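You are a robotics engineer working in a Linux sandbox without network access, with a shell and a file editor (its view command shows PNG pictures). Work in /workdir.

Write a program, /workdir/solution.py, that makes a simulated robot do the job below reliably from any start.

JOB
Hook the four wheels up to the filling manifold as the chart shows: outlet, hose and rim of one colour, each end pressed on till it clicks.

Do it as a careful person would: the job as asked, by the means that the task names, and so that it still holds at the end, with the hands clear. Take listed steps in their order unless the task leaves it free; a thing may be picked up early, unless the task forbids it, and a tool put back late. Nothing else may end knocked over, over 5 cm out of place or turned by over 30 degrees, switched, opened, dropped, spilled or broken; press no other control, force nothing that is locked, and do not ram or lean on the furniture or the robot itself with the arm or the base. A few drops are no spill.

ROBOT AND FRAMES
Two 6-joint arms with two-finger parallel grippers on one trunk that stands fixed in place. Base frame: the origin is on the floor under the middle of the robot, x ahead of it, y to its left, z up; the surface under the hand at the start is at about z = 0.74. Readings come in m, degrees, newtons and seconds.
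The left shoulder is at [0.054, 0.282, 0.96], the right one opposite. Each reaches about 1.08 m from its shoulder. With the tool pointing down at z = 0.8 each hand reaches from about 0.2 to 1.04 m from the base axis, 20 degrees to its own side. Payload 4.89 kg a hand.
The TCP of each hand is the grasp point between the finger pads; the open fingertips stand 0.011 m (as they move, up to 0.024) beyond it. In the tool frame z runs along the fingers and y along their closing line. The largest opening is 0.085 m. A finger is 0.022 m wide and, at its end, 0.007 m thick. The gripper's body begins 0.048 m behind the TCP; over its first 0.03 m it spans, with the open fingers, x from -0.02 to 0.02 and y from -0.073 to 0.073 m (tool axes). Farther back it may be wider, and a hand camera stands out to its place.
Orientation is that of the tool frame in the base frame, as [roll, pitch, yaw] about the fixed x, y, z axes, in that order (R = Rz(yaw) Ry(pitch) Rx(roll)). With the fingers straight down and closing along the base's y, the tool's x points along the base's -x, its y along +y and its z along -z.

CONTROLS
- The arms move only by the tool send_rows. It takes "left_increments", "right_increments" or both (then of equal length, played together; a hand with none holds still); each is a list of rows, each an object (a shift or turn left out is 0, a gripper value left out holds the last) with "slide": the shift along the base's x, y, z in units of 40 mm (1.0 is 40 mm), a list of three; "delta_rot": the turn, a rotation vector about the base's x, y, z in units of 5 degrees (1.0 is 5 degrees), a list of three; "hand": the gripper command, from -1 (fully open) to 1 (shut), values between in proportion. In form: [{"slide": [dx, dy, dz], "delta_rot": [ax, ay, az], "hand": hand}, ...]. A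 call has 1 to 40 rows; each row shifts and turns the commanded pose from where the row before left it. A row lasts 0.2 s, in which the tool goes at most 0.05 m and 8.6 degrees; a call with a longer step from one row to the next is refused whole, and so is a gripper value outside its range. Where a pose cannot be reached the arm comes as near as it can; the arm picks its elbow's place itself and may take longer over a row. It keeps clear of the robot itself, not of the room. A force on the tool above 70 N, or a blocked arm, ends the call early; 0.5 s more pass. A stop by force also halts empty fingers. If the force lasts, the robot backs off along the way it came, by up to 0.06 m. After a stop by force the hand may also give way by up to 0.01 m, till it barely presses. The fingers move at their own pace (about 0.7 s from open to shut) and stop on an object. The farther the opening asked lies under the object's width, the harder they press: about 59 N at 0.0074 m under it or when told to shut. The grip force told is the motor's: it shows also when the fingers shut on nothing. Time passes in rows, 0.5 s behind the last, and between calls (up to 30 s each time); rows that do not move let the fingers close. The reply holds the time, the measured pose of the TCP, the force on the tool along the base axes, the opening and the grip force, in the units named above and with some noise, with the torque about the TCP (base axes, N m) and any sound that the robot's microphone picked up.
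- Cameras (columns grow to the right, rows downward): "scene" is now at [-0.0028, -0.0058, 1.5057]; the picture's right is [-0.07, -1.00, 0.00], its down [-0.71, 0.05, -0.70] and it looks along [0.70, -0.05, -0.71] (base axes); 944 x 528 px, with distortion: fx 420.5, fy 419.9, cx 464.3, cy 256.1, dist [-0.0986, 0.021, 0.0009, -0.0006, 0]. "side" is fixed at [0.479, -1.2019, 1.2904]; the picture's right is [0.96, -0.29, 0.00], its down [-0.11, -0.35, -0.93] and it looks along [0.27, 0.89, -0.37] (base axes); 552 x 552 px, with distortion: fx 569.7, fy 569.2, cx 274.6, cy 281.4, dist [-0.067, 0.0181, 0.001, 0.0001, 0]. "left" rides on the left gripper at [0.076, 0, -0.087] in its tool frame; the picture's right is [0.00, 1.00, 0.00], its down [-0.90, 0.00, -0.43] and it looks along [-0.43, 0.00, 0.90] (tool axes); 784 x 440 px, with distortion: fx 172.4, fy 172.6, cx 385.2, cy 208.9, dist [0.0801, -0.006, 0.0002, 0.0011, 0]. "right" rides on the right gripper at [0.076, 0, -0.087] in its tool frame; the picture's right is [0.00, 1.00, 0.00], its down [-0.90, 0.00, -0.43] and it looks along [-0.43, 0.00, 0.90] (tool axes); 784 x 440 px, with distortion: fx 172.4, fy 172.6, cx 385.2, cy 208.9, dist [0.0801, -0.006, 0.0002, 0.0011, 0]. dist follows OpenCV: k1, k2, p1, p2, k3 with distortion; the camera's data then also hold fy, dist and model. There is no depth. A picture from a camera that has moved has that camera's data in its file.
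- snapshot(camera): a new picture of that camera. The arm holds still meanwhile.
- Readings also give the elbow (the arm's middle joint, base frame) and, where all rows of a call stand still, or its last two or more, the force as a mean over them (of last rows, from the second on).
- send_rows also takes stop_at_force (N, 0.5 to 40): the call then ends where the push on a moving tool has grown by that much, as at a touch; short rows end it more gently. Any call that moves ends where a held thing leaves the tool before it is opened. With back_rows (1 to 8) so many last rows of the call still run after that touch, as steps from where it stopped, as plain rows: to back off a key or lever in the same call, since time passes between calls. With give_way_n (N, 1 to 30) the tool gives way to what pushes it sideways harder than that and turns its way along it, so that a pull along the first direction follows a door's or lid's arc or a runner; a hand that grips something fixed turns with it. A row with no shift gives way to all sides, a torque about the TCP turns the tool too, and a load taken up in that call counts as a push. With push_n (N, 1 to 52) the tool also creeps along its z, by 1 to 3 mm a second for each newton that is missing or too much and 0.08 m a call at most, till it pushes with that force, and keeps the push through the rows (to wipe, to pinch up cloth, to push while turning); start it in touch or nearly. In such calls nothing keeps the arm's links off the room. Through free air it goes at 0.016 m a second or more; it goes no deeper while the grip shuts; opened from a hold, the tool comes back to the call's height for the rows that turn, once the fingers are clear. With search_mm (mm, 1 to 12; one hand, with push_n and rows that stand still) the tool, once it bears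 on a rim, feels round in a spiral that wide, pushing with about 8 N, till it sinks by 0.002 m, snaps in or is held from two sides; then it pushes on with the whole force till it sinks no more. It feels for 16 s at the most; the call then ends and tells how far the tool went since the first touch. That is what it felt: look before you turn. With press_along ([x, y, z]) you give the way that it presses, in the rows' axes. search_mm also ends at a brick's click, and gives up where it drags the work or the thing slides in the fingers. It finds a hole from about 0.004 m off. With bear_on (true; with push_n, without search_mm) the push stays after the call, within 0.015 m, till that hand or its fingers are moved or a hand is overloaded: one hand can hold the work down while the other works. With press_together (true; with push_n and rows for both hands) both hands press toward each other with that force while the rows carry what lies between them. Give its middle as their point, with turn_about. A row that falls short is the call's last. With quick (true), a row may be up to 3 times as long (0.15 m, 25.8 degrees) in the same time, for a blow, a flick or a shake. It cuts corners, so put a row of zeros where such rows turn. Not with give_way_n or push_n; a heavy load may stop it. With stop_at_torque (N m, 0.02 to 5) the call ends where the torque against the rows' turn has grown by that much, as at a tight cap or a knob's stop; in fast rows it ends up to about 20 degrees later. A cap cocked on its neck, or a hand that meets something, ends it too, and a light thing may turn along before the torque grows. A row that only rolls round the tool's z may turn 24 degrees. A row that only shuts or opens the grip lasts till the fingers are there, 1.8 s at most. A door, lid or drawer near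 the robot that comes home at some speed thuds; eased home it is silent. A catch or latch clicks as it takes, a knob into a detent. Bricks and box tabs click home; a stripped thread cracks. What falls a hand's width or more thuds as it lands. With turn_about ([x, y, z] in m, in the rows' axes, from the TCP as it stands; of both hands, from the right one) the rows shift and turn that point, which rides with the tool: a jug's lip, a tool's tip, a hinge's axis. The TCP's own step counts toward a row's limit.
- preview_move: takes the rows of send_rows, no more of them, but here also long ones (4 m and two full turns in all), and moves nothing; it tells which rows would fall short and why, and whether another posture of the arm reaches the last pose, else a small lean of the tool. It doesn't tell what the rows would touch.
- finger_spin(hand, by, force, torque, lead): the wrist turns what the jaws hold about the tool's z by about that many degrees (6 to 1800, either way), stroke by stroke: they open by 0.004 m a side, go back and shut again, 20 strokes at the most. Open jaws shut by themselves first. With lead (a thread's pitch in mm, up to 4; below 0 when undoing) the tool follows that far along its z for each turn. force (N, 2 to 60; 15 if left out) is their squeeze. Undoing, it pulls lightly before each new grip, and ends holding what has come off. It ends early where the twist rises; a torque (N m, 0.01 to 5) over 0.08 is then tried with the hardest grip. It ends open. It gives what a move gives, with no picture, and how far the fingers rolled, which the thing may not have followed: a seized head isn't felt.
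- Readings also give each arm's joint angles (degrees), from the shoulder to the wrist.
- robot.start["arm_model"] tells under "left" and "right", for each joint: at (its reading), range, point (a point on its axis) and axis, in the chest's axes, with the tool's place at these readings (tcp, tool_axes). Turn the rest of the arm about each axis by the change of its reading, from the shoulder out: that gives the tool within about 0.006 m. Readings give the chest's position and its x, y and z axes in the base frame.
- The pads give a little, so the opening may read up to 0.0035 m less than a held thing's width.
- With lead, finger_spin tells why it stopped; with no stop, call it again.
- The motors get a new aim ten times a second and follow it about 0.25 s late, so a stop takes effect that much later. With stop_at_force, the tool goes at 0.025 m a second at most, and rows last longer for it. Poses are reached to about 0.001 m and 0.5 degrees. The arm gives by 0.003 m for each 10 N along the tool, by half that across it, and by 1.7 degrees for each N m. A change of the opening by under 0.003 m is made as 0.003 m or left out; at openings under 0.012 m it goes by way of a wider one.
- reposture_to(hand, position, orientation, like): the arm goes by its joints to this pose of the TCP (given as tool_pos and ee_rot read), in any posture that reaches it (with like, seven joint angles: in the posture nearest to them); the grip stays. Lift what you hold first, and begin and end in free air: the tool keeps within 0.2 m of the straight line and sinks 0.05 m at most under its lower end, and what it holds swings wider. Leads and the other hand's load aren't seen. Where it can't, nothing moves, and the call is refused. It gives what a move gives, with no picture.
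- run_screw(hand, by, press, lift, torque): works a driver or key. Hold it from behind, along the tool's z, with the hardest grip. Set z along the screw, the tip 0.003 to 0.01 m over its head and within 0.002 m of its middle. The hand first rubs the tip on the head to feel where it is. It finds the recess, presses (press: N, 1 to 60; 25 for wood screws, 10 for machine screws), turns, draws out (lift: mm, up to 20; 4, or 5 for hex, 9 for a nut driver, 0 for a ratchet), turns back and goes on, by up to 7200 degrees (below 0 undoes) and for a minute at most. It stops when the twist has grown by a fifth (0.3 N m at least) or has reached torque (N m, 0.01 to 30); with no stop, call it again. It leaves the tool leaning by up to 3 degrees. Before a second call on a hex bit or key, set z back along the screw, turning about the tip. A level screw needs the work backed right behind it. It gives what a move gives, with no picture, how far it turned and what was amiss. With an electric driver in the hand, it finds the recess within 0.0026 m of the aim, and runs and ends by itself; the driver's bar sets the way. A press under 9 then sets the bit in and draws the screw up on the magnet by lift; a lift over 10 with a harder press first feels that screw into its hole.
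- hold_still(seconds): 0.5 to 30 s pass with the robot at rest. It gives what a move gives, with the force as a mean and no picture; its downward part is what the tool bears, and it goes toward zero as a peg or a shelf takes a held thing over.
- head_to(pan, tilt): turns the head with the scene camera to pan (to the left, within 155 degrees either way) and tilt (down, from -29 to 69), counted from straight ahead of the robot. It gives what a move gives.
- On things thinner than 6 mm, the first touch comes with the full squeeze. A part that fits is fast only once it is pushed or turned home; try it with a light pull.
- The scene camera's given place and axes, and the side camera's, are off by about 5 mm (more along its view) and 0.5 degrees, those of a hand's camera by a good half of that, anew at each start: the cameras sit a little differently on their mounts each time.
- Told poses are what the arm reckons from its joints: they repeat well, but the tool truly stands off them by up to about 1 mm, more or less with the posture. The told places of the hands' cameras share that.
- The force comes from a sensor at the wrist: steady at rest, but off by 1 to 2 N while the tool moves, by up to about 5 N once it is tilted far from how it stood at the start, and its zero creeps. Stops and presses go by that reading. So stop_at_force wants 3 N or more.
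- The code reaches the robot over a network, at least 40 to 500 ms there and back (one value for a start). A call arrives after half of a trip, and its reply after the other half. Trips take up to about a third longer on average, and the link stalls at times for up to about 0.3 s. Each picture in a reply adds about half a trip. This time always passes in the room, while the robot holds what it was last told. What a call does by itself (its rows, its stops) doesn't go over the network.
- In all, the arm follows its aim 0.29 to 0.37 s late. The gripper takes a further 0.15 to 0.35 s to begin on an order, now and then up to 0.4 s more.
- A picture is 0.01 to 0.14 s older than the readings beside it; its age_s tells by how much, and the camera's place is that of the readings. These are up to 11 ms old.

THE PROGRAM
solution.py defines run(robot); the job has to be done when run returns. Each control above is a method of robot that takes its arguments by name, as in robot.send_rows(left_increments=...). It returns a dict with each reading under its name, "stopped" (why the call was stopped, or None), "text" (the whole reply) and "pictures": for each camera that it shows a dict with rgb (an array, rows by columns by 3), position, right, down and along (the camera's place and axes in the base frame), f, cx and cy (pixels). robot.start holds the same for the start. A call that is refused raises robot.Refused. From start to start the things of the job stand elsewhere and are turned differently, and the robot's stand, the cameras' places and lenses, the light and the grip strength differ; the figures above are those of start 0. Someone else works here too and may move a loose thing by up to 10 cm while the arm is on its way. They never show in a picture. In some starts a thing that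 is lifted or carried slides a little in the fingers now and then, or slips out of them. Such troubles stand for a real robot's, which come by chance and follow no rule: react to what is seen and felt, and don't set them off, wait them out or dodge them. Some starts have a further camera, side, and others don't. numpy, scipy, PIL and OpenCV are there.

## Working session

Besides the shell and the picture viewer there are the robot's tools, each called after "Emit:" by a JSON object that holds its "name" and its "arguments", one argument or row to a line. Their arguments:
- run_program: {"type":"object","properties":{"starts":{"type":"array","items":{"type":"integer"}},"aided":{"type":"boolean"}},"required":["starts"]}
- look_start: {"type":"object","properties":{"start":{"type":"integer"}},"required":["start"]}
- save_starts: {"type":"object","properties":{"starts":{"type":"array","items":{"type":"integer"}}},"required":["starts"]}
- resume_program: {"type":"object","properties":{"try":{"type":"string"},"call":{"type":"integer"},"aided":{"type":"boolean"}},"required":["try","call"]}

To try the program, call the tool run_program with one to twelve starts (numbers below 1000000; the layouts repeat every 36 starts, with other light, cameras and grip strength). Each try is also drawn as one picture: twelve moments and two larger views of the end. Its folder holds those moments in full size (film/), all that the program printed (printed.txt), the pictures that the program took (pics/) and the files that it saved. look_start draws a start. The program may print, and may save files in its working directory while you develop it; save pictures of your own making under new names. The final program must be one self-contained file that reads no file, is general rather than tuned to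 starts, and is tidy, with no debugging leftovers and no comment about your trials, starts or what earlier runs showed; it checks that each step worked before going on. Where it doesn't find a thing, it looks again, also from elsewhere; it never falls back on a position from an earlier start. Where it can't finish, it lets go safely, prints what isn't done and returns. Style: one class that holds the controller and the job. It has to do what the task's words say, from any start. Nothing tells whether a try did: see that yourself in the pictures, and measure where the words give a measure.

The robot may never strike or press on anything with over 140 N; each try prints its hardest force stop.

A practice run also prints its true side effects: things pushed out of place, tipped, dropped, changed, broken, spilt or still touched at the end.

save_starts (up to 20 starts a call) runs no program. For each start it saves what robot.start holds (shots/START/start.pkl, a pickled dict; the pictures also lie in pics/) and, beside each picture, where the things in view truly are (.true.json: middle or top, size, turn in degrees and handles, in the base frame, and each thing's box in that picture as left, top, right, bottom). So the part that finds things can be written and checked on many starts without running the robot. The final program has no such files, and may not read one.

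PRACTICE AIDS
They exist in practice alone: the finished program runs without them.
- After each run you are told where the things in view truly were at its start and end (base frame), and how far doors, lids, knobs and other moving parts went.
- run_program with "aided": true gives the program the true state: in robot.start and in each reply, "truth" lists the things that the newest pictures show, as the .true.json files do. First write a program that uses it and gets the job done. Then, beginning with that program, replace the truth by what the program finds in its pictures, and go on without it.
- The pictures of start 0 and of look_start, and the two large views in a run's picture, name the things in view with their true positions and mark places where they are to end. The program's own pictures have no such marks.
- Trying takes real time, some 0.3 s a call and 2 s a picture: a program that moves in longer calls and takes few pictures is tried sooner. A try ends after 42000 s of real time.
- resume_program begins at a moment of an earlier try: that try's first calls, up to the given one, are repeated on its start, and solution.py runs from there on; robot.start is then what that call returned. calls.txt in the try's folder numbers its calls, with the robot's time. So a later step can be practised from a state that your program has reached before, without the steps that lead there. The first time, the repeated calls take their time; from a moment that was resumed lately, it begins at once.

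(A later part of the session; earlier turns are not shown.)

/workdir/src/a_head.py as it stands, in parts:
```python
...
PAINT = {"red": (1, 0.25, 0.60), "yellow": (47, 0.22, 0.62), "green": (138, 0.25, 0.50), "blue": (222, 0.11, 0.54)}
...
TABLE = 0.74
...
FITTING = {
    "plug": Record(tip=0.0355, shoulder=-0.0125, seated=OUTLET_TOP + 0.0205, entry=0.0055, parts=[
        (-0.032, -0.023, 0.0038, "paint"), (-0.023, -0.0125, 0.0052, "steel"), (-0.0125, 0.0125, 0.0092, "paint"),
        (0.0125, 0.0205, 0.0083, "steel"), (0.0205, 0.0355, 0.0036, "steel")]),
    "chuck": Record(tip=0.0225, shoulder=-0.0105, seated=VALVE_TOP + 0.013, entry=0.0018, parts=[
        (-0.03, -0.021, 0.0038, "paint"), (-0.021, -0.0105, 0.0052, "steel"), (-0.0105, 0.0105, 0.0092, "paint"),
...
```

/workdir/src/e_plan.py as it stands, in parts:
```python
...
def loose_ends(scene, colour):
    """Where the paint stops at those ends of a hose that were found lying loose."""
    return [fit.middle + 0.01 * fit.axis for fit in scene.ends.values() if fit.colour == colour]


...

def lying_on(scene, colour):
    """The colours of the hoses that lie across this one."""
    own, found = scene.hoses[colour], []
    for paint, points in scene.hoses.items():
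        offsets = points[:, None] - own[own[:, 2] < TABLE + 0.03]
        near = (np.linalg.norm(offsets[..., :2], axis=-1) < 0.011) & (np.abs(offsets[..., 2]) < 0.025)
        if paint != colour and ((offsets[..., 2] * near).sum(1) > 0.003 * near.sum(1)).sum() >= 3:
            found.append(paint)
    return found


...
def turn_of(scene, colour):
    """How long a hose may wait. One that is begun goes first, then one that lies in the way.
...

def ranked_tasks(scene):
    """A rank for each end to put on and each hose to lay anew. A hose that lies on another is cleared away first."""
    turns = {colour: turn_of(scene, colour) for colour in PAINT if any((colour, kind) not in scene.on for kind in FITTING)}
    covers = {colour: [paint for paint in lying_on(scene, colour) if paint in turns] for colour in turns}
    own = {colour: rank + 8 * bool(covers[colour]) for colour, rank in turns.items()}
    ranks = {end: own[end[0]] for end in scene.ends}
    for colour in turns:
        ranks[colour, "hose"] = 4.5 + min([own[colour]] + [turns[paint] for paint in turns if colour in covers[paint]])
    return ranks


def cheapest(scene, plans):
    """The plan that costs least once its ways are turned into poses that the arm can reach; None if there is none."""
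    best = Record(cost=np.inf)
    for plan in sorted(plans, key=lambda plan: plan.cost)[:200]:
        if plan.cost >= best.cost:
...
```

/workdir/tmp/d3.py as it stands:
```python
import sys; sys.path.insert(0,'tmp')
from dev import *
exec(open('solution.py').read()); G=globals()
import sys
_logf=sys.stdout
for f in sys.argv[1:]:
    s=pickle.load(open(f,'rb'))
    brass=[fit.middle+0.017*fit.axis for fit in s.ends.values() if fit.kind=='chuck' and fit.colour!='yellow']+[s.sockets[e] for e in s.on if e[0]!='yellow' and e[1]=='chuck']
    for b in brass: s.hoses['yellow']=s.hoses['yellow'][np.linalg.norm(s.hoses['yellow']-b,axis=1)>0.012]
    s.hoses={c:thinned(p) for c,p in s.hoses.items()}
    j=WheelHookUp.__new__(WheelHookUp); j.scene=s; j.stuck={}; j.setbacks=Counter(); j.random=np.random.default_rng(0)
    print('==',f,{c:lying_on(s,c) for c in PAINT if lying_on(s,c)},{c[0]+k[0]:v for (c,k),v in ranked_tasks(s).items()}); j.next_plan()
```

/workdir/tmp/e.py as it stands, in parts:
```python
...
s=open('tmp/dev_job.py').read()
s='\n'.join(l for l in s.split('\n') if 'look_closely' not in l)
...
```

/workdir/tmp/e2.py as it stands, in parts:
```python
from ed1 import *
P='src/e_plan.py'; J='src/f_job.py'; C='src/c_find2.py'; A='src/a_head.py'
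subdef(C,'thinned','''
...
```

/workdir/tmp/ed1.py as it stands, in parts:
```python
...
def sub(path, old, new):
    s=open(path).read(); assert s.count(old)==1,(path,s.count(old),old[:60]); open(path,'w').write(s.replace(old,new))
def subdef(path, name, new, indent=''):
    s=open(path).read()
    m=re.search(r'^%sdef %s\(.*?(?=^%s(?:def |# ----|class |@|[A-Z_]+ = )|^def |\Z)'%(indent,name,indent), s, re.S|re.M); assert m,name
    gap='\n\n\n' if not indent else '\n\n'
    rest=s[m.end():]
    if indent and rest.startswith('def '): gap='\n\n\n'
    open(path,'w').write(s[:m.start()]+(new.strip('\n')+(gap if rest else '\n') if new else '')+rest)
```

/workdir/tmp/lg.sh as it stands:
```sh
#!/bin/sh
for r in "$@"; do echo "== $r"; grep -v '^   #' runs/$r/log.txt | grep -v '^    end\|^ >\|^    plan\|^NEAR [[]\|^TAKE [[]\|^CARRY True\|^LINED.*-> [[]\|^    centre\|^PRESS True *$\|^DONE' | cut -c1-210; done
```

```bash
cd /workdir && cat > tmp/e3.py <<'E'
from ed1 import *
P='src/e_plan.py'; J='src/f_job.py'; C='src/c_find2.py'; A='src/a_head.py'
subdef(P,'lying_on','''
def lies_on(upper, lower):
    """Whether one traced hose lies across another."""
    def count_over(points, others):
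        offsets = points[:, None] - others[others[:, 2] < TABLE + 0.03]
        near = (np.linalg.norm(offsets[..., :2], axis=-1) < 0.011) & (np.abs(offsets[..., 2]) < 0.025)
        return ((offsets[..., 2] * near).sum(1) > 0.003 * near.sum(1)).sum()

    return count_over(upper, lower) > max(2, 1.5 * count_over(lower, upper))
''')
subdef(P,'ranked_tasks','''
def ranked_tasks(scene):
    """A rank for each end to put on and each hose to lay anew. A hose that covers or crowds another may go before it."""
    turns = {colour: turn_of(scene, colour) for colour in PAINT if any((colour, kind) not in scene.on for kind in FITTING)}
    pairs = list(permutations(turns, 2))
    covering = [(one, other) for one, other in pairs if lies_on(scene.hoses[one], scene.hoses[other])]
    crowding = [(one, other) for one, other in pairs for end in loose_ends(scene, other)
                if (np.linalg.norm(scene.hoses[one] - end, axis=1) < 0.03).any()]
    ranks = {}
    for colour, rank in turns.items():
        delay = 8 * any(other == colour for _, other in covering)
        ranks.update({end: rank + delay for end in scene.ends if end[0] == colour})
        ranks[colour, "hose"] = 4.5 + min([rank + delay] + [turns[other] + delay / 4 for one, other in covering + crowding if one == colour])
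    return ranks
''')
sub('tmp/d3.py',"{c:lying_on(s,c) for c in PAINT if lying_on(s,c)}","[a+'>'+b for a,b in permutations(PAINT,2) if lies_on(s.hoses[a],s.hoses[b])]")
sub('tmp/d3.py',"c[0]+k[0]:v","c[0]+k[0]:float(v)")
E
PYTHONPATH=tmp python tmp/e3.py && ./build.sh "WheelHookUp.MOST_STEPS=18" && python tmp/d3.py runs/019_start24/scene0[1678].pkl runs/019_start{12,26,17,7,9}/scene01.pkl runs/018_start{0,3,6,15,31}/scene01.pkl
```

```text
== runs/019_start24/scene01.pkl ['red>yellow'] {'rp': -12.0, 'rc': -12.0, 'rh': -7.5, 'yc': 8.0, 'yp': 8.0, 'yh': -5.5, 'gp': 12.0, 'gc': 12.0, 'gh': 16.5, 'bp': 0.0, 'bc': 0.0, 'bh': 4.5}
    plan 0.2s red chuck None
    plan 1.4s red plug left red plug cost 11.5 | grasp c5.8 slant 55 open 0.027 az -82 at [0.67 0.4  0.75] | seat az 70 c0.0 | hang True land [0.76 0.46]
    plan 3.6s red shift left red hose cost 18.0 | grasp c7.8 slant 65 open 0.036 az -80 at [0.69 0.3  0.74] beyond 0.10 | hang True to [0.65 0.12 0.78] az 90
    plan 5.1s yellow shift right yellow hose cost 3.4 | grasp c1.6 slant 90 open 0.027 az 92 at [0.72 0.08 0.74] beyond 0.06 | hang False to [ 0.68 -0.49  0.78] az 90
STEP 0 right yellow hose cost 3.4 | grasp c1.6 slant 90 open 0.027 az 92 at [0.72 0.08 0.74] beyond 0.06 | hang False to [ 0.68 -0.49  0.78] az 90
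== runs/019_start24/scene06.pkl ['red>green'] {'rp': 3.0, 'rc': 3.0, 'rh': 7.5, 'gc': 11.0, 'gp': 11.0, 'gh': 15.5}
    plan 1.2s red chuck left red chuck cost 4.5 | grasp c0.7 slant 45 open 0.036 az 105 at [ 0.73 -0.11  0.75] | seat az -100 c0.0 | hang True land [ 0.7 -0.1]
    plan 0.8s red plug left red plug cost 5.1 | grasp c0.1 slant 45 open 0.036 az -87 at [0.66 0.37 0.75] | seat az -110 c0.0 | hang False land [ 0.72 -0.02]
STEP 0 left red chuck cost 4.5 | grasp c0.7 slant 45 open 0.036 az 105 at [ 0.73 -0.11  0.75] | seat az -100 c0.0 | hang True land [ 0.7 -0.1]
== runs/019_start24/scene07.pkl ['red>green'] {'rp': 3.0, 'rc': 3.0, 'rh': -25.5, 'gp': -22.0, 'gh': -17.5}
    plan 6.0s red shift left red hose cost 2.8 | grasp c0.0 slant 90 open 0.036 az -95 at [0.66 0.32 0.75] beyond 0.06 | hang False to [0.73 0.43 0.77] az -90
STEP 0 left red hose cost 2.8 | grasp c0.0 slant 90 open 0.036 az -95 at [0.66 0.32 0.75] beyond 0.06 | hang False to [0.73 0.43 0.77] az -90
== runs/019_start24/scene08.pkl ['green>red'] {'rp': 11.0, 'rc': 11.0, 'rh': -23.5, 'gp': -30.0, 'gh': -25.5}
    plan 0.7s green plug left green plug cost 12.5 | grasp c11.4 slant 45 open 0.036 az -70 at [0.66 0.09 0.75] | seat az 0 c0.0 | hang False land [ 0.82 -0.26]
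    plan 6.8s green shift left green hose cost 2.8 | grasp c0.1 slant 90 open 0.036 az -72 at [0.69 0.02 0.76] beyond 0.09 | hang False to [0.72 0.03 0.77] az -72
    plan 6.0s red shift left red hose cost 1.8 | grasp c0.0 slant 90 open 0.036 az -94 at [0.66 0.32 0.75] beyond 0.06 | hang False to [0.7  0.49 0.77] az -90
STEP 0 left green hose cost 2.8 | grasp c0.1 slant 90 open 0.036 az -72 at [0.69 0.02 0.76] beyond 0.09 | hang False to [0.72 0.03 0.77] az -72
== runs/019_start12/scene01.pkl ['red>blue'] {'rp': -12.0, 'rc': -12.0, 'rh': -7.5, 'yc': 0.0, 'yp': 0.0, 'yh': 4.5, 'gp': 12.0, 'gc': 12.0, 'gh': -7.5, 'bp': 8.0, 'bc': 8.0, 'bh': 12.5}
    plan 0.4s red chuck right red chuck cost 12.1 | grasp c2.8 slant 65 open 0.036 az -66 at [ 0.88 -0.23  0.8 ] | seat az 10 c0.0 | hang False land [ 0.68 -0.09]
    plan 2.8s red plug right red plug cost 7.6 | grasp c0.3 slant 45 open 0.036 az -58 at [ 0.66 -0.21  0.76] | seat az -50 c0.0 | hang True land [ 0.68 -0.29]
    plan 4.9s green shift left green hose cost 2.9 | grasp c0.7 slant 90 open 0.036 az -94 at [0.69 0.15 0.74] beyond 0.06 | hang False to [0.68 0.42 0.78] az -89
    plan 3.0s red shift right red hose cost 7.9 | grasp c0.1 slant 90 open 0.036 az -56 at [ 0.69 -0.25  0.76] beyond 0.06 | hang True to [ 0.68 -0.12  0.77] az -89
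STEP 0 left green hose cost 2.9 | grasp c0.7 slant 90 open 0.036 az -94 at [0.69 0.15 0.74] beyond 0.06 | hang False to [0.68 0.42 0.78] az -89
== runs/019_start26/scene01.pkl ['green>blue'] {'rp': 12.0, 'rc': 12.0, 'rh': 16.5, 'yc': 0.0, 'yp': 0.0, 'yh': 4.5, 'gc': -12.0, 'gp': -12.0, 'gh': -7.5, 'bp': 8.0, 'bc': 8.0, 'bh': 12.5}
    plan 2.0s green chuck right green chuck cost 7.0 | grasp c0.1 slant 45 open 0.036 az 11 at [ 0.68 -0.29  0.75] | seat az 110 c0.0 | hang True land [ 0.68 -0.02]
    plan 0.1s green plug None
    plan 3.1s green shift right green hose cost 9.5 | grasp c2.0 slant 65 open 0.036 az 151 at [ 1.02 -0.35  0.74] beyond 0.10 | hang True to [ 0.68 -0.16  0.78] az -90
STEP 0 right green chuck cost 7.0 | grasp c0.1 slant 45 open 0.036 az 11 at [ 0.68 -0.29  0.75] | seat az 110 c0.0 | hang True land [ 0.68 -0.02]
== runs/019_start17/scene01.pkl [] {'rc': 12.0, 'rp': 12.0, 'rh': 16.5, 'yc': 0.0, 'yp': 0.0, 'yh': 4.5, 'gp': 12.0, 'gc': 12.0, 'gh': 16.5, 'bp': 0.0, 'bc': 0.0, 'bh': 4.5}
    plan 0.3s blue chuck right blue chuck cost 11.3 | grasp c3.1 slant 65 open 0.027 az 92 at [ 0.73 -0.28  0.75] | seat az 40 c0.0 | hang True land [0.71 0.1 ]
    plan 0.9s blue plug left blue plug cost 1.8 | grasp c1.1 slant 45 open 0.036 az -89 at [0.72 0.06 0.75] | seat az -110 c0.0 | hang False land [ 0.73 -0.19]
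    plan 0.4s yellow chuck left yellow chuck cost 7.5 | grasp c1.0 slant 45 open 0.036 az 86 at [0.73 0.14 0.75] | seat az -100 c0.0 | hang True land [0.7 0.1]
    plan 0.5s yellow plug left yellow plug cost 4.1 | grasp c0.1 slant 45 open 0.036 az -95 at [0.76 0.48 0.75] | seat az 70 c0.0 | hang True land [0.73 0.29]
STEP 0 left blue plug cost 1.8 | grasp c1.1 slant 45 open 0.036 az -89 at [0.72 0.06 0.75] | seat az -110 c0.0 | hang False land [ 0.73 -0.19]
== runs/019_start7/scene01.pkl [] {'rp': 12.0, 'rc': 12.0, 'rh': 16.5, 'yc': 0.0, 'yp': 0.0, 'yh': 4.5, 'gp': 12.0, 'gc': 12.0, 'gh': 4.5, 'bp': 0.0, 'bc': 0.0, 'bh': 4.5}
    plan 0.2s blue chuck right blue chuck cost 13.3 | grasp c2.0 slant 65 open 0.036 az 107 at [ 0.81 -0.4   0.75] | seat az 30 c0.0 | hang True land [0.75 0.05]
    plan 0.1s blue plug None
    plan 0.6s yellow chuck right yellow chuck cost 5.4 | grasp c2.4 slant 55 open 0.027 az 91 at [0.72 0.03 0.75] | seat az 80 c0.0 | hang False land [0.74 0.25]
    plan 1.1s yellow plug left yellow plug cost 4.0 | grasp c0.1 slant 45 open 0.036 az -90 at [0.72 0.37 0.75] | seat az 70 c0.0 | hang True land [0.71 0.23]
STEP 0 left yellow plug cost 4.0 | grasp c0.1 slant 45 open 0.036 az -90 at [0.72 0.37 0.75] | seat az 70 c0.0 | hang True land [0.71 0.23]
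== runs/019_start9/scene01.pkl [] {'rc': 12.0, 'rp': 12.0, 'rh': 16.5, 'yc': 0.0, 'yp': 0.0, 'yh': 4.5, 'gp': 12.0, 'gc': 12.0, 'gh': 16.5, 'bp': 0.0, 'bc': 0.0, 'bh': 4.5}
    plan 0.7s blue chuck right blue chuck cost 5.5 | grasp c0.3 slant 45 open 0.036 az 89 at [ 0.71 -0.35  0.75] | seat az 90 c0.0 | hang True land [0.71 0.04]
    plan 0.9s blue plug left blue plug cost 0.9 | grasp c0.6 slant 55 open 0.036 az -92 at [ 0.72 -0.    0.75] | seat az -110 c0.0 | hang False land [ 0.72 -0.19]
    plan 0.2s yellow chuck None
    plan 0.5s yellow plug left yellow plug cost 3.4 | grasp c0.1 slant 45 open 0.036 az -92 at [0.74 0.42 0.75] | seat az 70 c0.0 | hang True land [0.73 0.29]
STEP 0 left blue plug cost 0.9 | grasp c0.6 slant 55 open 0.036 az -92 at [ 0.72 -0.    0.75] | seat az -110 c0.0 | hang False land [ 0.72 -0.19]
== runs/018_start0/scene01.pkl [] {'rc': 12.0, 'rp': 12.0, 'rh': 16.5, 'yc': 0.0, 'yp': 0.0, 'yh': 4.5, 'gp': 12.0, 'gc': 12.0, 'gh': 4.5, 'bp': 0.0, 'bc': 0.0, 'bh': 4.5}
    plan 0.4s blue chuck right blue chuck cost 6.1 | grasp c0.1 slant 45 open 0.036 az 92 at [ 0.73 -0.43  0.75] | seat az 90 c0.0 | hang True land [ 0.7  -0.03]
    plan 0.7s blue plug right blue plug cost 8.7 | grasp c6.7 slant 45 open 0.027 az -89 at [ 0.72 -0.08  0.75] | seat az -70 c0.0 | hang False land [ 0.73 -0.24]
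    plan 0.1s yellow chuck None
    plan 0.5s yellow plug left yellow plug cost 4.6 | grasp c0.6 slant 55 open 0.036 az -93 at [0.76 0.4  0.75] | seat az 60 c0.0 | hang True land [0.71 0.23]
    plan 4.6s blue shift right blue hose cost 12.3 | grasp c6.7 slant 65 open 0.036 az -86 at [ 0.73 -0.17  0.74] beyond 0.10 | hang True to [ 0.68 -0.31  0.78] az -89
    plan 5.1s green shift left green hose cost 2.5 | grasp c0.7 slant 90 open 0.036 az -85 at [0.7  0.1  0.74] beyond 0.06 | hang False to [0.7  0.42 0.78] az -89
    plan 2.6s yellow shift left yellow hose cost 3.1 | grasp c0.7 slant 90 open 0.036 az -91 at [0.75 0.35 0.74] beyond 0.06 | hang False to [0.72 0.48 0.78] az -89
STEP 0 left yellow plug cost 4.6 | grasp c0.6 slant 55 open 0.036 az -93 at [0.76 0.4  0.75] | seat az 60 c0.0 | hang True land [0.71 0.23]
== runs/018_start3/scene01.pkl [] {'rc': 12.0, 'rp': 12.0, 'rh': 16.5, 'yc': 0.0, 'yp': 0.0, 'yh': 4.5, 'gp': -12.0, 'gc': -12.0, 'gh': -7.5, 'bp': 0.0, 'bc': 0.0, 'bh': 4.5}
    plan 3.6s green chuck right green chuck cost 9.7 | grasp c0.1 slant 45 open 0.036 az 88 at [ 0.71 -0.24  0.75] | seat az 90 c0.0 | hang True land [0.71 0.17]
    plan 0.2s green plug None
    plan 3.9s green shift right green hose cost 7.9 | grasp c0.7 slant 90 open 0.036 az 85 at [ 0.71 -0.16  0.74] beyond 0.06 | hang True to [ 0.73 -0.02  0.78] az -90
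STEP 0 right green chuck cost 9.7 | grasp c0.1 slant 45 open 0.036 az 88 at [ 0.71 -0.24  0.75] | seat az 90 c0.0 | hang True land [0.71 0.17]
== runs/018_start6/scene01.pkl ['red>yellow'] {'rp': -12.0, 'rh': -7.5, 'yc': 8.0, 'yp': 8.0, 'yh': 12.5, 'gp': 12.0, 'gc': 12.0, 'gh': 16.5, 'bp': 0.0, 'bc': 0.0, 'bh': 4.5}
    plan 5.9s red plug left red plug cost 7.0 | grasp c0.1 slant 45 open 0.036 az -71 at [0.69 0.16 0.75] | seat az 60 c0.0 | hang True land [0.76 0.41]
    plan 5.2s red shift right red hose cost 8.3 | grasp c0.1 slant 90 open 0.036 az -178 at [ 0.87 -0.01  0.82] beyond 0.16 | hang True to [ 0.71 -0.23  0.77] az -90
STEP 0 left red plug cost 7.0 | grasp c0.1 slant 45 open 0.036 az -71 at [0.69 0.16 0.75] | seat az 60 c0.0 | hang True land [0.76 0.41]
== runs/018_start15/scene01.pkl ['blue>green'] {'rc': 12.0, 'rp': 12.0, 'rh': 16.5, 'yc': 0.0, 'yp': 0.0, 'yh': 4.5, 'gp': 20.0, 'gc': 20.0, 'gh': 24.5, 'bc': 0.0, 'bp': 0.0, 'bh': 4.5}
    plan 1.2s blue chuck right blue chuck cost 7.7 | grasp c0.1 slant 45 open 0.036 az 6 at [ 0.75 -0.41  0.75] | seat az 90 c0.0 | hang True land [ 0.7  -0.03]
    plan 0.6s blue plug right blue plug cost 5.3 | grasp c0.1 slant 45 open 0.036 az 147 at [ 1.06 -0.5   0.75] | seat az -70 c0.0 | hang True land [ 0.71 -0.23]
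    plan 0.1s yellow chuck None
    plan 0.5s yellow plug left yellow plug cost 4.2 | grasp c0.3 slant 45 open 0.036 az -86 at [0.71 0.39 0.75] | seat az 70 c0.0 | hang True land [0.71 0.23]
STEP 0 left yellow plug cost 4.2 | grasp c0.3 slant 45 open 0.036 az -86 at [0.71 0.39 0.75] | seat az 70 c0.0 | hang True land [0.71 0.23]
== runs/018_start31/scene01.pkl [] {'rp': 12.0, 'rc': 12.0, 'rh': 4.5, 'yc': 0.0, 'yp': 0.0, 'yh': 4.5, 'gp': 12.0, 'gc': 12.0, 'gh': 4.5, 'bp': 0.0, 'bc': 0.0, 'bh': 4.5}
    plan 0.2s blue chuck right blue chuck cost 12.5 | grasp c1.8 slant 65 open 0.027 az 95 at [ 0.75 -0.42  0.75] | seat az 40 c0.0 | hang True land [ 0.72 -0.03]
    plan 0.4s blue plug left blue plug cost 17.3 | grasp c16.1 slant 65 open 0.036 az -87 at [ 0.73 -0.07  0.75] | seat az -90 c0.3 | hang False land [ 0.73 -0.28]
    plan 0.1s yellow chuck None
    plan 1.1s yellow plug left yellow plug cost 4.5 | grasp c0.1 slant 45 open 0.036 az -85 at [0.71 0.36 0.75] | seat az 60 c0.0 | hang True land [0.71 0.18]
STEP 0 left yellow plug cost 4.5 | grasp c0.1 slant 45 open 0.036 az -85 at [0.71 0.36 0.75] | seat az 60 c0.0 | hang True land [0.71 0.18]
```

Emit:
{"name": "run_program", "arguments": {
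  "starts": [38,60,66,39,42,48,51,62]
}}

```text
start 38: the program ran to its end; ended at 1552 s after 551 calls; force stops 0; side effects: none; picture: runs/020_start38/film.png
truly, at the start (base frame, m): red filling hose middle [0.655, 0.009, 0.745]; red hose plug middle [0.632, 0.254, 0.749], turned -166.0 degrees; red valve chuck middle [0.636, -0.216, 0.75], turned -106.0 degrees; green filling hose middle [0.665, -0.071, 0.748]; green hose plug middle [0.624, 0.169, 0.749], turned -66.0 degrees; green valve chuck middle [0.681, -0.31, 0.749], turned -159.0 degrees; yellow filling hose middle [0.705, 0.205, 0.745]; yellow hose plug middle [0.687, 0.383, 0.749], turned -167.0 degrees; yellow valve chuck middle [0.719, 0.034, 0.749], turned -171.0 degrees; blue filling hose middle [0.739, -0.243, 0.745]; blue hose plug middle [0.731, -0.064, 0.749], turned -169.0 degrees; blue valve chuck middle [0.743, -0.414, 0.749], turned -173.0 degrees; red-rimmed wheel middle [0.832, 0.215, 0.779], turned -90.0 degrees
truly, at the end (base frame, m): red filling hose middle [0.837, 0.127, 0.937]; red hose plug middle [0.8, 0.025, 0.822], turned 55.0 degrees; red valve chuck middle [0.788, 0.215, 0.83], turned 21.0 degrees; green filling hose middle [0.798, -0.219, 0.951]; green hose plug middle [0.8, -0.125, 0.822], turned -162.0 degrees; green valve chuck middle [0.82, -0.315, 0.83], turned -70.0 degrees; yellow filling hose middle [0.852, 0.014, 0.92]; yellow hose plug middle [0.8, -0.025, 0.822], turned 119.0 degrees; yellow valve chuck middle [0.896, 0.044, 0.83], turned -89.0 degrees; blue filling hose middle [0.852, -0.094, 0.917]; blue hose plug middle [0.8, -0.075, 0.822], turned 44.0 degrees; blue valve chuck middle [0.898, -0.146, 0.83], turned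 -80.0 degrees

start 60: the program ran to its end; ended at 1029 s after 376 calls; force stops 0; side effects: none; picture: runs/020_start60/film.png
truly, at the start (base frame, m): red filling hose middle [0.759, 0.185, 0.768]; red hose plug middle [0.675, 0.404, 0.749], turned -171.0 degrees; red valve chuck middle [0.94, 0.054, 0.791], turned 72.0 degrees; green filling hose middle [0.649, -0.134, 0.744]; green hose plug middle [0.692, 0.108, 0.749], turned 171.0 degrees; green valve chuck middle [0.645, -0.373, 0.749], turned -179.0 degrees; yellow filling hose middle [0.715, 0.203, 0.745]; yellow hose plug middle [0.705, 0.382, 0.749], turned -170.0 degrees; yellow valve chuck middle [0.72, 0.032, 0.749], turned -174.0 degrees; blue filling hose middle [0.734, -0.272, 0.745]; blue hose plug middle [0.728, -0.093, 0.749], turned -170.0 degrees; blue valve chuck middle [0.736, -0.443, 0.749], turned -173.0 degrees; red-rimmed wheel middle [0.855, 0.265, 0.779], turned -90.0 degrees; yellow-rimmed wheel middle [0.926, 0.087, 0.779], turned -89.0 degrees
truly, at the end (base frame, m): red filling hose middle [0.858, 0.172, 0.937]; red hose plug middle [0.8, 0.075, 0.822], turned 23.0 degrees; red valve chuck middle [0.819, 0.265, 0.83], turned 125.0 degrees; green filling hose middle [0.81, -0.166, 0.951]; green hose plug middle [0.8, -0.075, 0.822], turned -10.0 degrees; green valve chuck middle [0.817, -0.266, 0.83], turned -70.0 degrees; yellow filling hose middle [0.829, 0.081, 0.914]; yellow hose plug middle [0.8, 0.025, 0.822], turned 69.0 degrees; yellow valve chuck middle [0.882, 0.088, 0.83], turned -9.0 degrees; blue filling hose middle [0.865, -0.044, 0.916]; blue hose plug middle [0.8, -0.025, 0.822], turned -31.0 degrees; blue valve chuck middle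 [0.915, -0.095, 0.83], turned -90.0 degrees

start 66: the program ran to its end; ended at 1187 s after 420 calls; force stops 0; side effects: none; picture: runs/020_start66/film.png
truly, at the start (base frame, m): red filling hose middle [0.66, 0.007, 0.744]; red hose plug middle [0.684, 0.255, 0.749], turned 179.0 degrees; red valve chuck middle [0.64, -0.234, 0.749], turned 178.0 degrees; green filling hose middle [0.714, -0.118, 0.756]; green hose plug middle [0.797, 0.109, 0.789], turned 152.0 degrees; green valve chuck middle [0.695, -0.354, 0.749], turned -150.0 degrees; yellow filling hose middle [0.723, 0.268, 0.745]; yellow hose plug middle [0.703, 0.446, 0.749], turned -167.0 degrees; yellow valve chuck middle [0.737, 0.097, 0.749], turned -171.0 degrees; blue filling hose middle [0.748, -0.237, 0.745]; blue hose plug middle [0.725, -0.059, 0.749], turned -163.0 degrees; blue valve chuck middle [0.766, -0.407, 0.749], turned -168.0 degrees; green-rimmed wheel middle [0.874, -0.27, 0.779], turned -90.0 degrees; red-rimmed wheel middle [0.85, 0.27, 0.779], turned -92.0 degrees; blue-rimmed wheel middle [0.95, -0.098, 0.779], turned -90.0 degrees
truly, at the end (base frame, m): red filling hose middle [0.818, 0.155, 0.949]; red hose plug middle [0.801, 0.075, 0.822], turned 0.0 degrees; red valve chuck middle [0.815, 0.271, 0.83], turned 71.0 degrees; green filling hose middle [0.798, -0.16, 0.947]; green hose plug middle [0.8, -0.075, 0.822], turned -125.0 degrees; green valve chuck middle [0.839, -0.27, 0.83], turned -70.0 degrees; yellow filling hose middle [0.851, 0.045, 0.918]; yellow hose plug middle [0.799, 0.025, 0.822], turned 1.0 degrees; yellow valve chuck middle [0.891, 0.095, 0.83], turned 81.0 degrees; blue filling hose middle [0.865, -0.046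, 0.916]; blue hose plug middle [0.8, -0.025, 0.822], turned -64.0 degrees; blue valve chuck middle [0.916, -0.098, 0.83], turned -90.0 degrees

start 39: the program ran to its end; ended at 1408 s after 508 calls; force stops 0; side effects: none; picture: runs/020_start39/film.png
truly, at the start (base frame, m): red filling hose middle [0.715, 0.186, 0.744]; red hose plug middle [0.743, 0.433, 0.749], turned -179.0 degrees; red valve chuck middle [0.693, -0.055, 0.749], turned -178.0 degrees; green filling hose middle [0.759, -0.024, 0.762]; green hose plug middle [0.929, 0.085, 0.756], turned 98.0 degrees; green valve chuck middle [0.707, -0.241, 0.749], turned -20.0 degrees; yellow filling hose middle [0.792, 0.345, 0.745]; yellow hose plug middle [0.808, 0.523, 0.749], turned -178.0 degrees; yellow valve chuck middle [0.773, 0.175, 0.749], turned 178.0 degrees; blue filling hose middle [0.79, -0.171, 0.745]; blue hose plug middle [0.761, 0.006, 0.749], turned -162.0 degrees; blue valve chuck middle [0.814, -0.341, 0.749], turned -166.0 degrees; green-rimmed wheel middle [0.902, -0.176, 0.779], turned -88.0 degrees
truly, at the end (base frame, m): red filling hose middle [0.855, 0.278, 0.948]; red hose plug middle [0.85, 0.175, 0.822], turned 134.0 degrees; red valve chuck middle [0.87, 0.376, 0.83], turned -124.0 degrees; green filling hose middle [0.877, -0.053, 0.944]; green hose plug middle [0.85, 0.025, 0.822], turned -95.0 degrees; green valve chuck middle [0.869, -0.178, 0.83], turned -90.0 degrees; yellow filling hose middle [0.909, 0.14, 0.917]; yellow hose plug middle [0.85, 0.125, 0.822], turned -1.0 degrees; yellow valve chuck middle [0.952, 0.186, 0.83], turned 91.0 degrees; blue filling hose middle [0.905, 0.031, 0.918]; blue hose plug middle [0.85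, 0.075, 0.822], turned -101.0 degrees; blue valve chuck middle [0.966, 0.002, 0.83], turned -78.0 degrees

start 42: the program ran to its end; ended at 2038 s after 656 calls; force stops 0; side effects: none; picture: runs/020_start42/film.png
truly, at the start (base frame, m): red filling hose middle [0.84, 0.032, 0.789]; red hose plug middle [0.688, 0.171, 0.749], turned -160.0 degrees; green filling hose middle [0.658, -0.173, 0.744]; green hose plug middle [0.688, 0.074, 0.749], turned -175.0 degrees; green valve chuck middle [0.632, -0.412, 0.749], turned -178.0 degrees; yellow filling hose middle [0.731, 0.162, 0.745]; yellow hose plug middle [0.738, 0.341, 0.749], turned -178.0 degrees; yellow valve chuck middle [0.719, -0.009, 0.749], turned 176.0 degrees; blue filling hose middle [0.736, -0.284, 0.745]; blue hose plug middle [0.719, -0.106, 0.749], turned -166.0 degrees; blue valve chuck middle [0.75, -0.455, 0.749], turned -169.0 degrees; green-rimmed wheel middle [0.835, -0.325, 0.779], turned -89.0 degrees; red-rimmed wheel middle [0.846, 0.227, 0.779], turned -90.0 degrees
truly, at the end (base frame, m): red filling hose middle [0.777, 0.212, 0.813]; red hose plug middle [0.8, 0.025, 0.822], turned 25.0 degrees; red valve chuck middle [0.682, 0.412, 0.749], turned -147.0 degrees; green filling hose middle [0.658, -0.173, 0.744]; green hose plug middle [0.688, 0.074, 0.749], turned 174.0 degrees; green valve chuck middle [0.632, -0.412, 0.749], turned 174.0 degrees; yellow filling hose middle [0.862, -0.04, 0.875]; yellow hose plug middle [0.8, -0.026, 0.822], turned -62.0 degrees; yellow valve chuck middle [0.896, 0.047, 0.831], turned 91.0 degrees; blue filling hose middle [0.825, -0.079, 0.835]; blue hose plug middle [0.796, 0.003, 0.795], turned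 -115.0 degrees; blue valve chuck middle [0.737, -0.09, 0.756], turned -93.0 degrees
Not done: these hose ends are not clicked on: red chuck, green plug, green chuck, blue plug, blue chuck

start 48: the program ran to its end; ended at 2390 s after 797 calls; force stops 0; side effects: none; picture: runs/020_start48/film.png
truly, at the start (base frame, m): red filling hose middle [0.806, -0.327, 0.764]; red hose plug middle [0.656, -0.202, 0.755], turned 24.0 degrees; red valve chuck middle [0.877, -0.226, 0.798], turned -153.0 degrees; green filling hose middle [0.676, -0.044, 0.744]; green hose plug middle [0.692, 0.205, 0.749], turned 173.0 degrees; green valve chuck middle [0.648, -0.284, 0.749], turned 138.0 degrees; yellow filling hose middle [0.723, 0.272, 0.745]; yellow hose plug middle [0.707, 0.45, 0.749], turned -168.0 degrees; yellow valve chuck middle [0.734, 0.101, 0.749], turned -172.0 degrees; blue filling hose middle [0.724, -0.157, 0.745]; blue hose plug middle [0.728, 0.022, 0.749], turned -173.0 degrees; blue valve chuck middle [0.717, -0.329, 0.749], turned -179.0 degrees; red-rimmed wheel middle [0.845, 0.272, 0.779], turned -90.0 degrees; green-rimmed wheel middle [0.837, -0.268, 0.779], turned -90.0 degrees
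truly, at the end (base frame, m): red filling hose middle [0.809, 0.172, 0.945]; red hose plug middle [0.8, 0.075, 0.822], turned 180.0 degrees; red valve chuck middle [0.81, 0.27, 0.83], turned -44.0 degrees; green filling hose middle [0.798, -0.167, 0.951]; green hose plug middle [0.8, -0.075, 0.822], turned -56.0 degrees; green valve chuck middle [0.796, -0.267, 0.83], turned -70.0 degrees; yellow filling hose middle [0.857, 0.078, 0.913]; yellow hose plug middle [0.8, 0.025, 0.822], turned 70.0 degrees; yellow valve chuck middle [0.928, 0.093, 0.83], turned -12.0 degrees; blue filling hose middle [0.846, -0.058, 0.916]; blue hose plug middle [0.8, -0.025, 0.822], turned 119.0 degrees; blue valve chuck middle [0.912, -0.103, 0.83], turned -112.0 degrees

start 51: the program ran to its end; ended at 1373 s after 492 calls; force stops 0; side effects: none; picture: runs/020_start51/film.png
truly, at the start (base frame, m): red filling hose middle [0.664, 0.137, 0.744]; red hose plug middle [0.664, 0.386, 0.749], turned -173.0 degrees; red valve chuck middle [0.666, -0.104, 0.749], turned -176.0 degrees; green filling hose middle [0.761, -0.196, 0.744]; green hose plug middle [0.692, 0.042, 0.749], turned -152.0 degrees; green valve chuck middle [0.808, -0.433, 0.749], turned 160.0 degrees; yellow filling hose middle [0.722, 0.221, 0.745]; yellow hose plug middle [0.705, 0.399, 0.749], turned -168.0 degrees; yellow valve chuck middle [0.734, 0.05, 0.749], turned -171.0 degrees; blue filling hose middle [0.912, -0.428, 0.75]; blue hose plug middle [1.074, -0.5, 0.749], turned 59.0 degrees; blue valve chuck middle [0.745, -0.406, 0.751], turned -92.0 degrees; red-rimmed wheel middle [0.856, 0.273, 0.779], turned -94.0 degrees
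truly, at the end (base frame, m): red filling hose middle [0.83, 0.157, 0.946]; red hose plug middle [0.8, 0.075, 0.822], turned 0.0 degrees; red valve chuck middle [0.822, 0.276, 0.83], turned 81.0 degrees; green filling hose middle [0.81, -0.164, 0.95]; green hose plug middle [0.8, -0.075, 0.822], turned 54.0 degrees; green valve chuck middle [0.82, -0.265, 0.83], turned -70.0 degrees; yellow filling hose middle [0.869, 0.046, 0.916]; yellow hose plug middle [0.8, 0.025, 0.822], turned 32.0 degrees; yellow valve chuck middle [0.927, 0.093, 0.83], turned 90.0 degrees; blue filling hose middle [0.856, -0.077, 0.916]; blue hose plug middle [0.8, -0.025, 0.822], turned -116.0 degrees; blue valve chuck middle [0.916, -0.097, 0.83], turned 23.0 degrees

start 62: the program ran to its end; ended at 1762 s after 526 calls; force stops 0; side effects: none; picture: runs/020_start62/film.png
truly, at the start (base frame, m): red filling hose middle [0.674, -0.016, 0.744]; red hose plug middle [0.652, 0.232, 0.749], turned -179.0 degrees; red valve chuck middle [0.71, -0.256, 0.749], turned -175.0 degrees; green filling hose middle [0.911, -0.316, 0.746]; green hose plug middle [1.127, -0.428, 0.749], turned 55.0 degrees; green valve chuck middle [0.678, -0.294, 0.75], turned -170.0 degrees; yellow filling hose middle [0.745, 0.176, 0.745]; yellow hose plug middle [0.762, 0.354, 0.749], turned -178.0 degrees; yellow valve chuck middle [0.726, 0.006, 0.749], turned 178.0 degrees; blue filling hose middle [0.751, -0.267, 0.745]; blue hose plug middle [0.747, -0.088, 0.749], turned -176.0 degrees; blue valve chuck middle [0.748, -0.439, 0.749], turned -177.0 degrees; green-rimmed wheel middle [0.868, -0.367, 0.779], turned -90.0 degrees; red-rimmed wheel middle [0.855, 0.165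, 0.779], turned -90.0 degrees
truly, at the end (base frame, m): red filling hose middle [0.802, 0.075, 0.95]; red hose plug middle [0.8, -0.025, 0.822], turned -155.0 degrees; red valve chuck middle [0.82, 0.165, 0.83], turned 80.0 degrees; green filling hose middle [0.751, -0.256, 0.917]; green hose plug middle [0.8, -0.175, 0.822], turned -79.0 degrees; green valve chuck middle [0.819, -0.367, 0.83], turned -70.0 degrees; yellow filling hose middle [0.842, -0.047, 0.912]; yellow hose plug middle [0.8, -0.075, 0.822], turned -111.0 degrees; yellow valve chuck middle [0.924, -0.016, 0.831], turned 47.0 degrees; blue filling hose middle [0.856, -0.146, 0.915]; blue hose plug middle [0.8, -0.125, 0.822], turned 107.0 degrees; blue valve chuck middle [0.913, -0.199, 0.83], turned 90.0 degrees
```

```bash
cd /workdir; tmp/lg.sh 020_start{42,48,62} | sed 's/SURVEY True on/S/; s/{.*//'
```

```text
== 020_start42
INCOMPLETE 8 ['red chuck']
INCOMPLETE 14 ['red chuck']
S  
STEP 1 right blue plug cost 3.2 | grasp c0.9 slant 55 open 0.036 az -86 at [ 0.72 -0.11  0.75] | seat az -70 c0.0 | hang False land [ 0.72 -0.28]
TAKE None 0.0355
FAILED
INCOMPLETE 8 ['red chuck', 'blue chuck']
INCOMPLETE 14 ['red chuck']
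S  
STEP 2 right blue chuck cost 5.3 | grasp c0.6 slant 55 open 0.036 az 95 at [ 0.75 -0.46  0.75] | seat az 90 c0.0 | hang True land [ 0.71 -0.06]
TAKE None 0.036
FAILED
INCOMPLETE 8 ['red chuck']
INCOMPLETE 14 ['red chuck']
S  
STEP 3 left red plug cost 6.4 | grasp c0.1 slant 45 open 0.036 az -71 at [0.69 0.17 0.75] | seat az 70 c0.0 | hang True land [0.76 0.41]
S rp 
STEP 4 left red chuck cost 0.1 | grasp c0.1 slant 45 open 0.036 az -73 at [0.81 0.36 0.77] | seat az -90 c0.0 | hang False land [0.8  0.03]
PRESS True 
INCOMPLETE 8 ['red chuck', 'green chuck', 'blue chuck']
INCOMPLETE 14 ['red chuck']
S rp 
STEP 5 left red hose cost 2.5 | grasp c0.4 slant 90 open 0.036 az 44 at [0.82 0.23 0.86] beyond 0.06 | hang False to [0.69 0.36 0.77] az -72
LAID
S rc rp 
STEP 6 left red chuck RESEAT cost -0.2 az 0
RESEATED False
S rc rp 
STEP 7 left red chuck RESEAT cost 0.1 az 100
RESEATED False
S rc rp 
STEP 8 left red chuck RESEAT cost 0.2 az 10
RESEATED False
S rc rp 
STEP 9 left red chuck RESEAT cost 0.4 az 100
RESEATED False
S rc rp 
STEP 10 left red chuck RESEAT cost -0.0 az 10
RESEATED False
S rc rp 
STEP 11 left yellow chuck cost 5.8 | grasp c0.9 slant 45 open 0.036 az 88 at [ 0.72 -0.    0.75] | seat az -90 c0.0 | hang True land [ 0.71 -0.07]
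PRESS True 
S rc rp yc 
STEP 12 right yellow plug cost 0.7 | grasp c0.7 slant 55 open 0.036 az 3 at [ 0.75 -0.11  0.77] | seat az 40 c0.0 | hang False land [0.89 0.05]
TAKE None 0.036
FAILED
S rc rp yc 
STEP 13 right yellow plug cost 0.7 | grasp c0.6 slant 55 open 0.036 az 4 at [ 0.75 -0.11  0.77] | seat az 30 c0.0 | hang False land [0.89 0.05]
PRESS False 
PRESS False 
PRESS False 
PRESS False 
GAVE BACK
FAILED
S rc rp yc 
STEP 14 left yellow hose cost 1.9 | grasp c0.0 slant 90 open 0.036 az -42 at [0.7  0.12 0.78] beyond 0.06 | hang False to [0.73 0.17 0.79] az -36
LAID
S rc rp yc 
STEP 15 left yellow plug cost 0.4 | grasp c0.3 slant 45 open 0.036 az -26 at [0.69 0.19 0.76] | seat az 30 c0.0 | hang False land [0.89 0.05]
PRESS False 
PRESS True 
S rc rp yc yp 
STEP 16 right yellow plug RESEAT cost 1.0 az 110
RESEATED True
S rc rp yc yp 
STEP 17 left blue hose cost 2.9 | grasp c0.7 slant 90 open 0.036 az -82 at [ 0.72 -0.16  0.74] beyond 0.06 | hang False to [0.73 0.08 0.78] az -90
LAID
S rc rp yc yp 
STEP 18 right blue chuck cost 6.1 | grasp c0.6 slant 55 open 0.036 az 96 at [ 0.74 -0.22  0.75] | seat az 90 c0.0 | hang True land [ 0.71 -0.06]
PRESS False 
PRESS False 
PRESS False 
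PRESS False 
CARRY False
RETRACED
GAVE BACK
FAILED
INCOMPLETE 8 ['blue plug']
INCOMPLETE 14 ['blue plug']
S rc rp yc yp 
real 3488.022975921631 cpu 550.069692668
== 020_start48
S  
STEP 1 right red plug cost 7.4 | grasp c0.1 slant 45 open 0.036 az -58 at [ 0.66 -0.21  0.75] | seat az -50 c0.0 | hang True land [ 0.68 -0.29]
PRESS False 
PRESS False 
PRESS False 
PRESS True 
INCOMPLETE 8 []
INCOMPLETE 14 ['red chuck']
S  
STEP 2 right red hose cost 10.3 | grasp c0.0 slant 90 open 0.036 az 52 at [ 0.84 -0.25  0.81] beyond 0.06 | hang True to [ 0.68 -0.49  0.77] az 90
LAID
INCOMPLETE 8 []
INCOMPLETE 14 []
S  
STEP 3 left yellow plug cost 4.3 | grasp c0.1 slant 45 open 0.036 az -86 at [0.71 0.44 0.75] | seat az 70 c0.0 | hang True land [0.71 0.23]
PRESS True 
INCOMPLETE 8 []
INCOMPLETE 14 []
S yp 
STEP 4 left yellow hose cost 4.7 | grasp c0.2 slant 90 open 0.036 az -62 at [0.84 0.16 0.82] beyond 0.15 | hang False to [0.75 0.14 0.87] az -66
LAID
INCOMPLETE 8 []
INCOMPLETE 14 []
S yp 
STEP 5 left yellow chuck cost 2.1 | grasp c1.6 slant 55 open 0.036 az 17 at [0.77 0.21 0.76] | seat az -90 c0.0 | hang False land [0.8  0.02]
PRESS True 
INCOMPLETE 8 []
INCOMPLETE 14 []
S yc yp 
STEP 6 right blue plug cost 8.7 | grasp c2.3 slant 45 open 0.027 az -93 at [0.73 0.01 0.75] | seat az 120 c0.0 | hang True land [0.65 0.14]
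PRESS True 
INCOMPLETE 8 []
INCOMPLETE 14 []
S bp yc yp 
STEP 7 right blue chuck cost 0.5 | grasp c0.0 slant 45 open 0.036 az -41 at [0.64 0.16 0.76] | seat az 90 c0.0 | hang False land [ 0.8  -0.03]
PRESS True 
INCOMPLETE 8 []
INCOMPLETE 14 []
S bc bp yc yp 
STEP 8 right green chuck cost 0.3 | grasp c0.1 slant 45 open 0.036 az 80 at [ 0.65 -0.28  0.75] | seat az 110 c0.0 | hang False land [0.69 0.1 ]
PRESS True 
INCOMPLETE 8 []
INCOMPLETE 14 []
S bc bp gc yc yp 
STEP 9 left green plug cost 2.1 | grasp c1.0 slant 65 open 0.036 az -71 at [0.71 0.1  0.75] | seat az -10 c0.0 | hang False land [ 0.8  -0.27]
PRESS True 
INCOMPLETE 8 []
INCOMPLETE 14 []
S bc bp gc gp yc yp 
STEP 10 right red chuck cost 9.9 | grasp c0.6 slant 55 open 0.036 az 83 at [ 0.68 -0.53  0.75] | seat az 0 c0.0 | hang True land [ 0.69 -0.09]
PRESS True 
INCOMPLETE 8 []
INCOMPLETE 14 []
S bc bp gc gp rc yc yp 
STEP 11 left red hose cost 9.5 | grasp c0.0 slant 90 open 0.036 az 87 at [0.82 0.15 0.94] beyond 0.30 | hang False to [0.77 0.16 0.88] az 72
LAID
S bc bp gc gp rc rp yc yp 
STEP 12 left red plug RESEAT cost 2.7 az 20
RESEATED False
S bc bp gc gp rc rp yc yp 
STEP 13 right red plug RESEAT cost 1.9 az -50
RESEATED False
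S bc bp gc gp rc rp yc yp 
STEP 14 left red plug RESEAT cost 2.3 az 30
RESEATED False
S bc bp gc gp rc rp yc yp 
STEP 15 left red plug RESEAT cost 1.9 az -60
RESEATED False
INCOMPLETE 8 []
INCOMPLETE 14 []
S bc bp gc gp rc yc yp 
STEP 16 left red hose cost 2.2 | grasp c0.1 slant 90 open 0.036 az 54 at [ 0.74 -0.03  0.76] beyond 0.06 | hang False to [ 0.7  -0.06  0.77] az 72
LAID
INCOMPLETE 8 []
INCOMPLETE 14 []
S bc bp gc gp rc yc yp 
STEP 17 right red hose cost 3.4 | grasp c0.1 slant 90 open 0.036 az 59 at [ 0.72 -0.05  0.76] beyond 0.06 | hang False to [ 0.67 -0.04  0.77] az 66
LAID
INCOMPLETE 8 []
INCOMPLETE 14 []
S bc bp gc gp rc yc yp 
STEP 18 left red plug cost 3.8 | grasp c0.6 slant 55 open 0.036 az 51 at [ 0.65 -0.09  0.75] | seat az 0 c1.0 | hang False land [0.81 0.27]
S bc bp gc gp rc rp yc yp 
real 3974.1925048828125 cpu 442.118271552
== 020_start62
S  
STEP 1 right green chuck cost 7.2 | grasp c0.1 slant 45 open 0.036 az 11 at [ 0.68 -0.3   0.75] | seat az 110 c0.0 | hang True land [ 0.68 -0.02]
S gc 
STEP 2 right green plug cost 6.8 | grasp c6.8 slant 45 open 0.036 az -70 at [ 0.68 -0.02  0.75] | seat az -80 c0.0 | hang False land [ 0.82 -0.37]
INCOMPLETE 8 ['blue plug']
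INCOMPLETE 14 ['blue plug']
S gc gp 
STEP 3 left red hose cost 2.6 | grasp c0.7 slant 90 open 0.036 az -65 at [ 0.72 -0.06  0.74] beyond 0.06 | hang False to [0.68 0.2  0.78] az -90
LAID
S gc gp 
STEP 4 right blue hose cost 8.5 | grasp c1.4 slant 90 open 0.036 az -97 at [ 0.75 -0.25  0.74] beyond 0.16 | hang True to [ 0.71 -0.46  0.78] az -90
LAID
S gc gp 
STEP 5 right blue chuck cost 5.9 | grasp c0.1 slant 45 open 0.036 az 102 at [ 0.7  -0.65  0.75] | seat az 90 c0.0 | hang True land [ 0.71 -0.11]
S bc gc gp 
STEP 6 right blue plug cost 0.9 | grasp c0.9 slant 55 open 0.036 az -7 at [ 0.75 -0.08  0.76] | seat az -30 c0.0 | hang False land [ 0.92 -0.2 ]
PRESS True 
S bc bp gc gp 
STEP 7 left blue plug RESEAT cost 1.0 az -100
RESEATED True
S bc bp gc gp 
STEP 8 left yellow hose cost 3.0 | grasp c0.7 slant 90 open 0.036 az -91 at [0.75 0.27 0.74] beyond 0.06 | hang False to [0.73 0.38 0.78] az -90
LAID
S bc bp gc gp 
STEP 9 left yellow plug cost 7.9 | grasp c0.1 slant 45 open 0.036 az -96 at [0.73 0.46 0.75] | seat az -110 c0.0 | hang True land [ 0.67 -0.26]
S bc bp gc gp yp 
STEP 10 right yellow hose cost 3.8 | grasp c0.3 slant 90 open 0.036 az 56 at [ 0.72 -0.23  0.77] beyond 0.09 | hang False to [0.73 0.08 0.81] az -66
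LAID
S bc bp gc gp yp 
STEP 11 left yellow chuck cost 2.2 | grasp c1.3 slant 45 open 0.027 az -83 at [0.71 0.14 0.75] | seat az -80 c0.0 | hang False land [ 0.8  -0.08]
S bc bp gc gp yc yp 
STEP 12 left red plug cost 4.6 | grasp c0.1 slant 45 open 0.036 az -89 at [0.68 0.25 0.75] | seat az -110 c0.0 | hang False land [ 0.7  -0.15]
S bc bp gc gp rp yc yp 
STEP 13 left red hose cost 4.9 | grasp c1.4 slant 65 open 0.036 az 81 at [ 0.73 -0.12  0.75] beyond 0.09 | hang False to [0.77 0.28 0.77] az -84
LAID
S bc bp gc gp rp yc yp 
STEP 14 left red chuck cost 0.1 | grasp c0.1 slant 45 open 0.036 az -91 at [0.77 0.35 0.75] | seat az -100 c0.0 | hang False land [ 0.8  -0.03]
S bc bp gc gp rc rp yc yp 
real 3105.8943495750427 cpu 284.081285974
```

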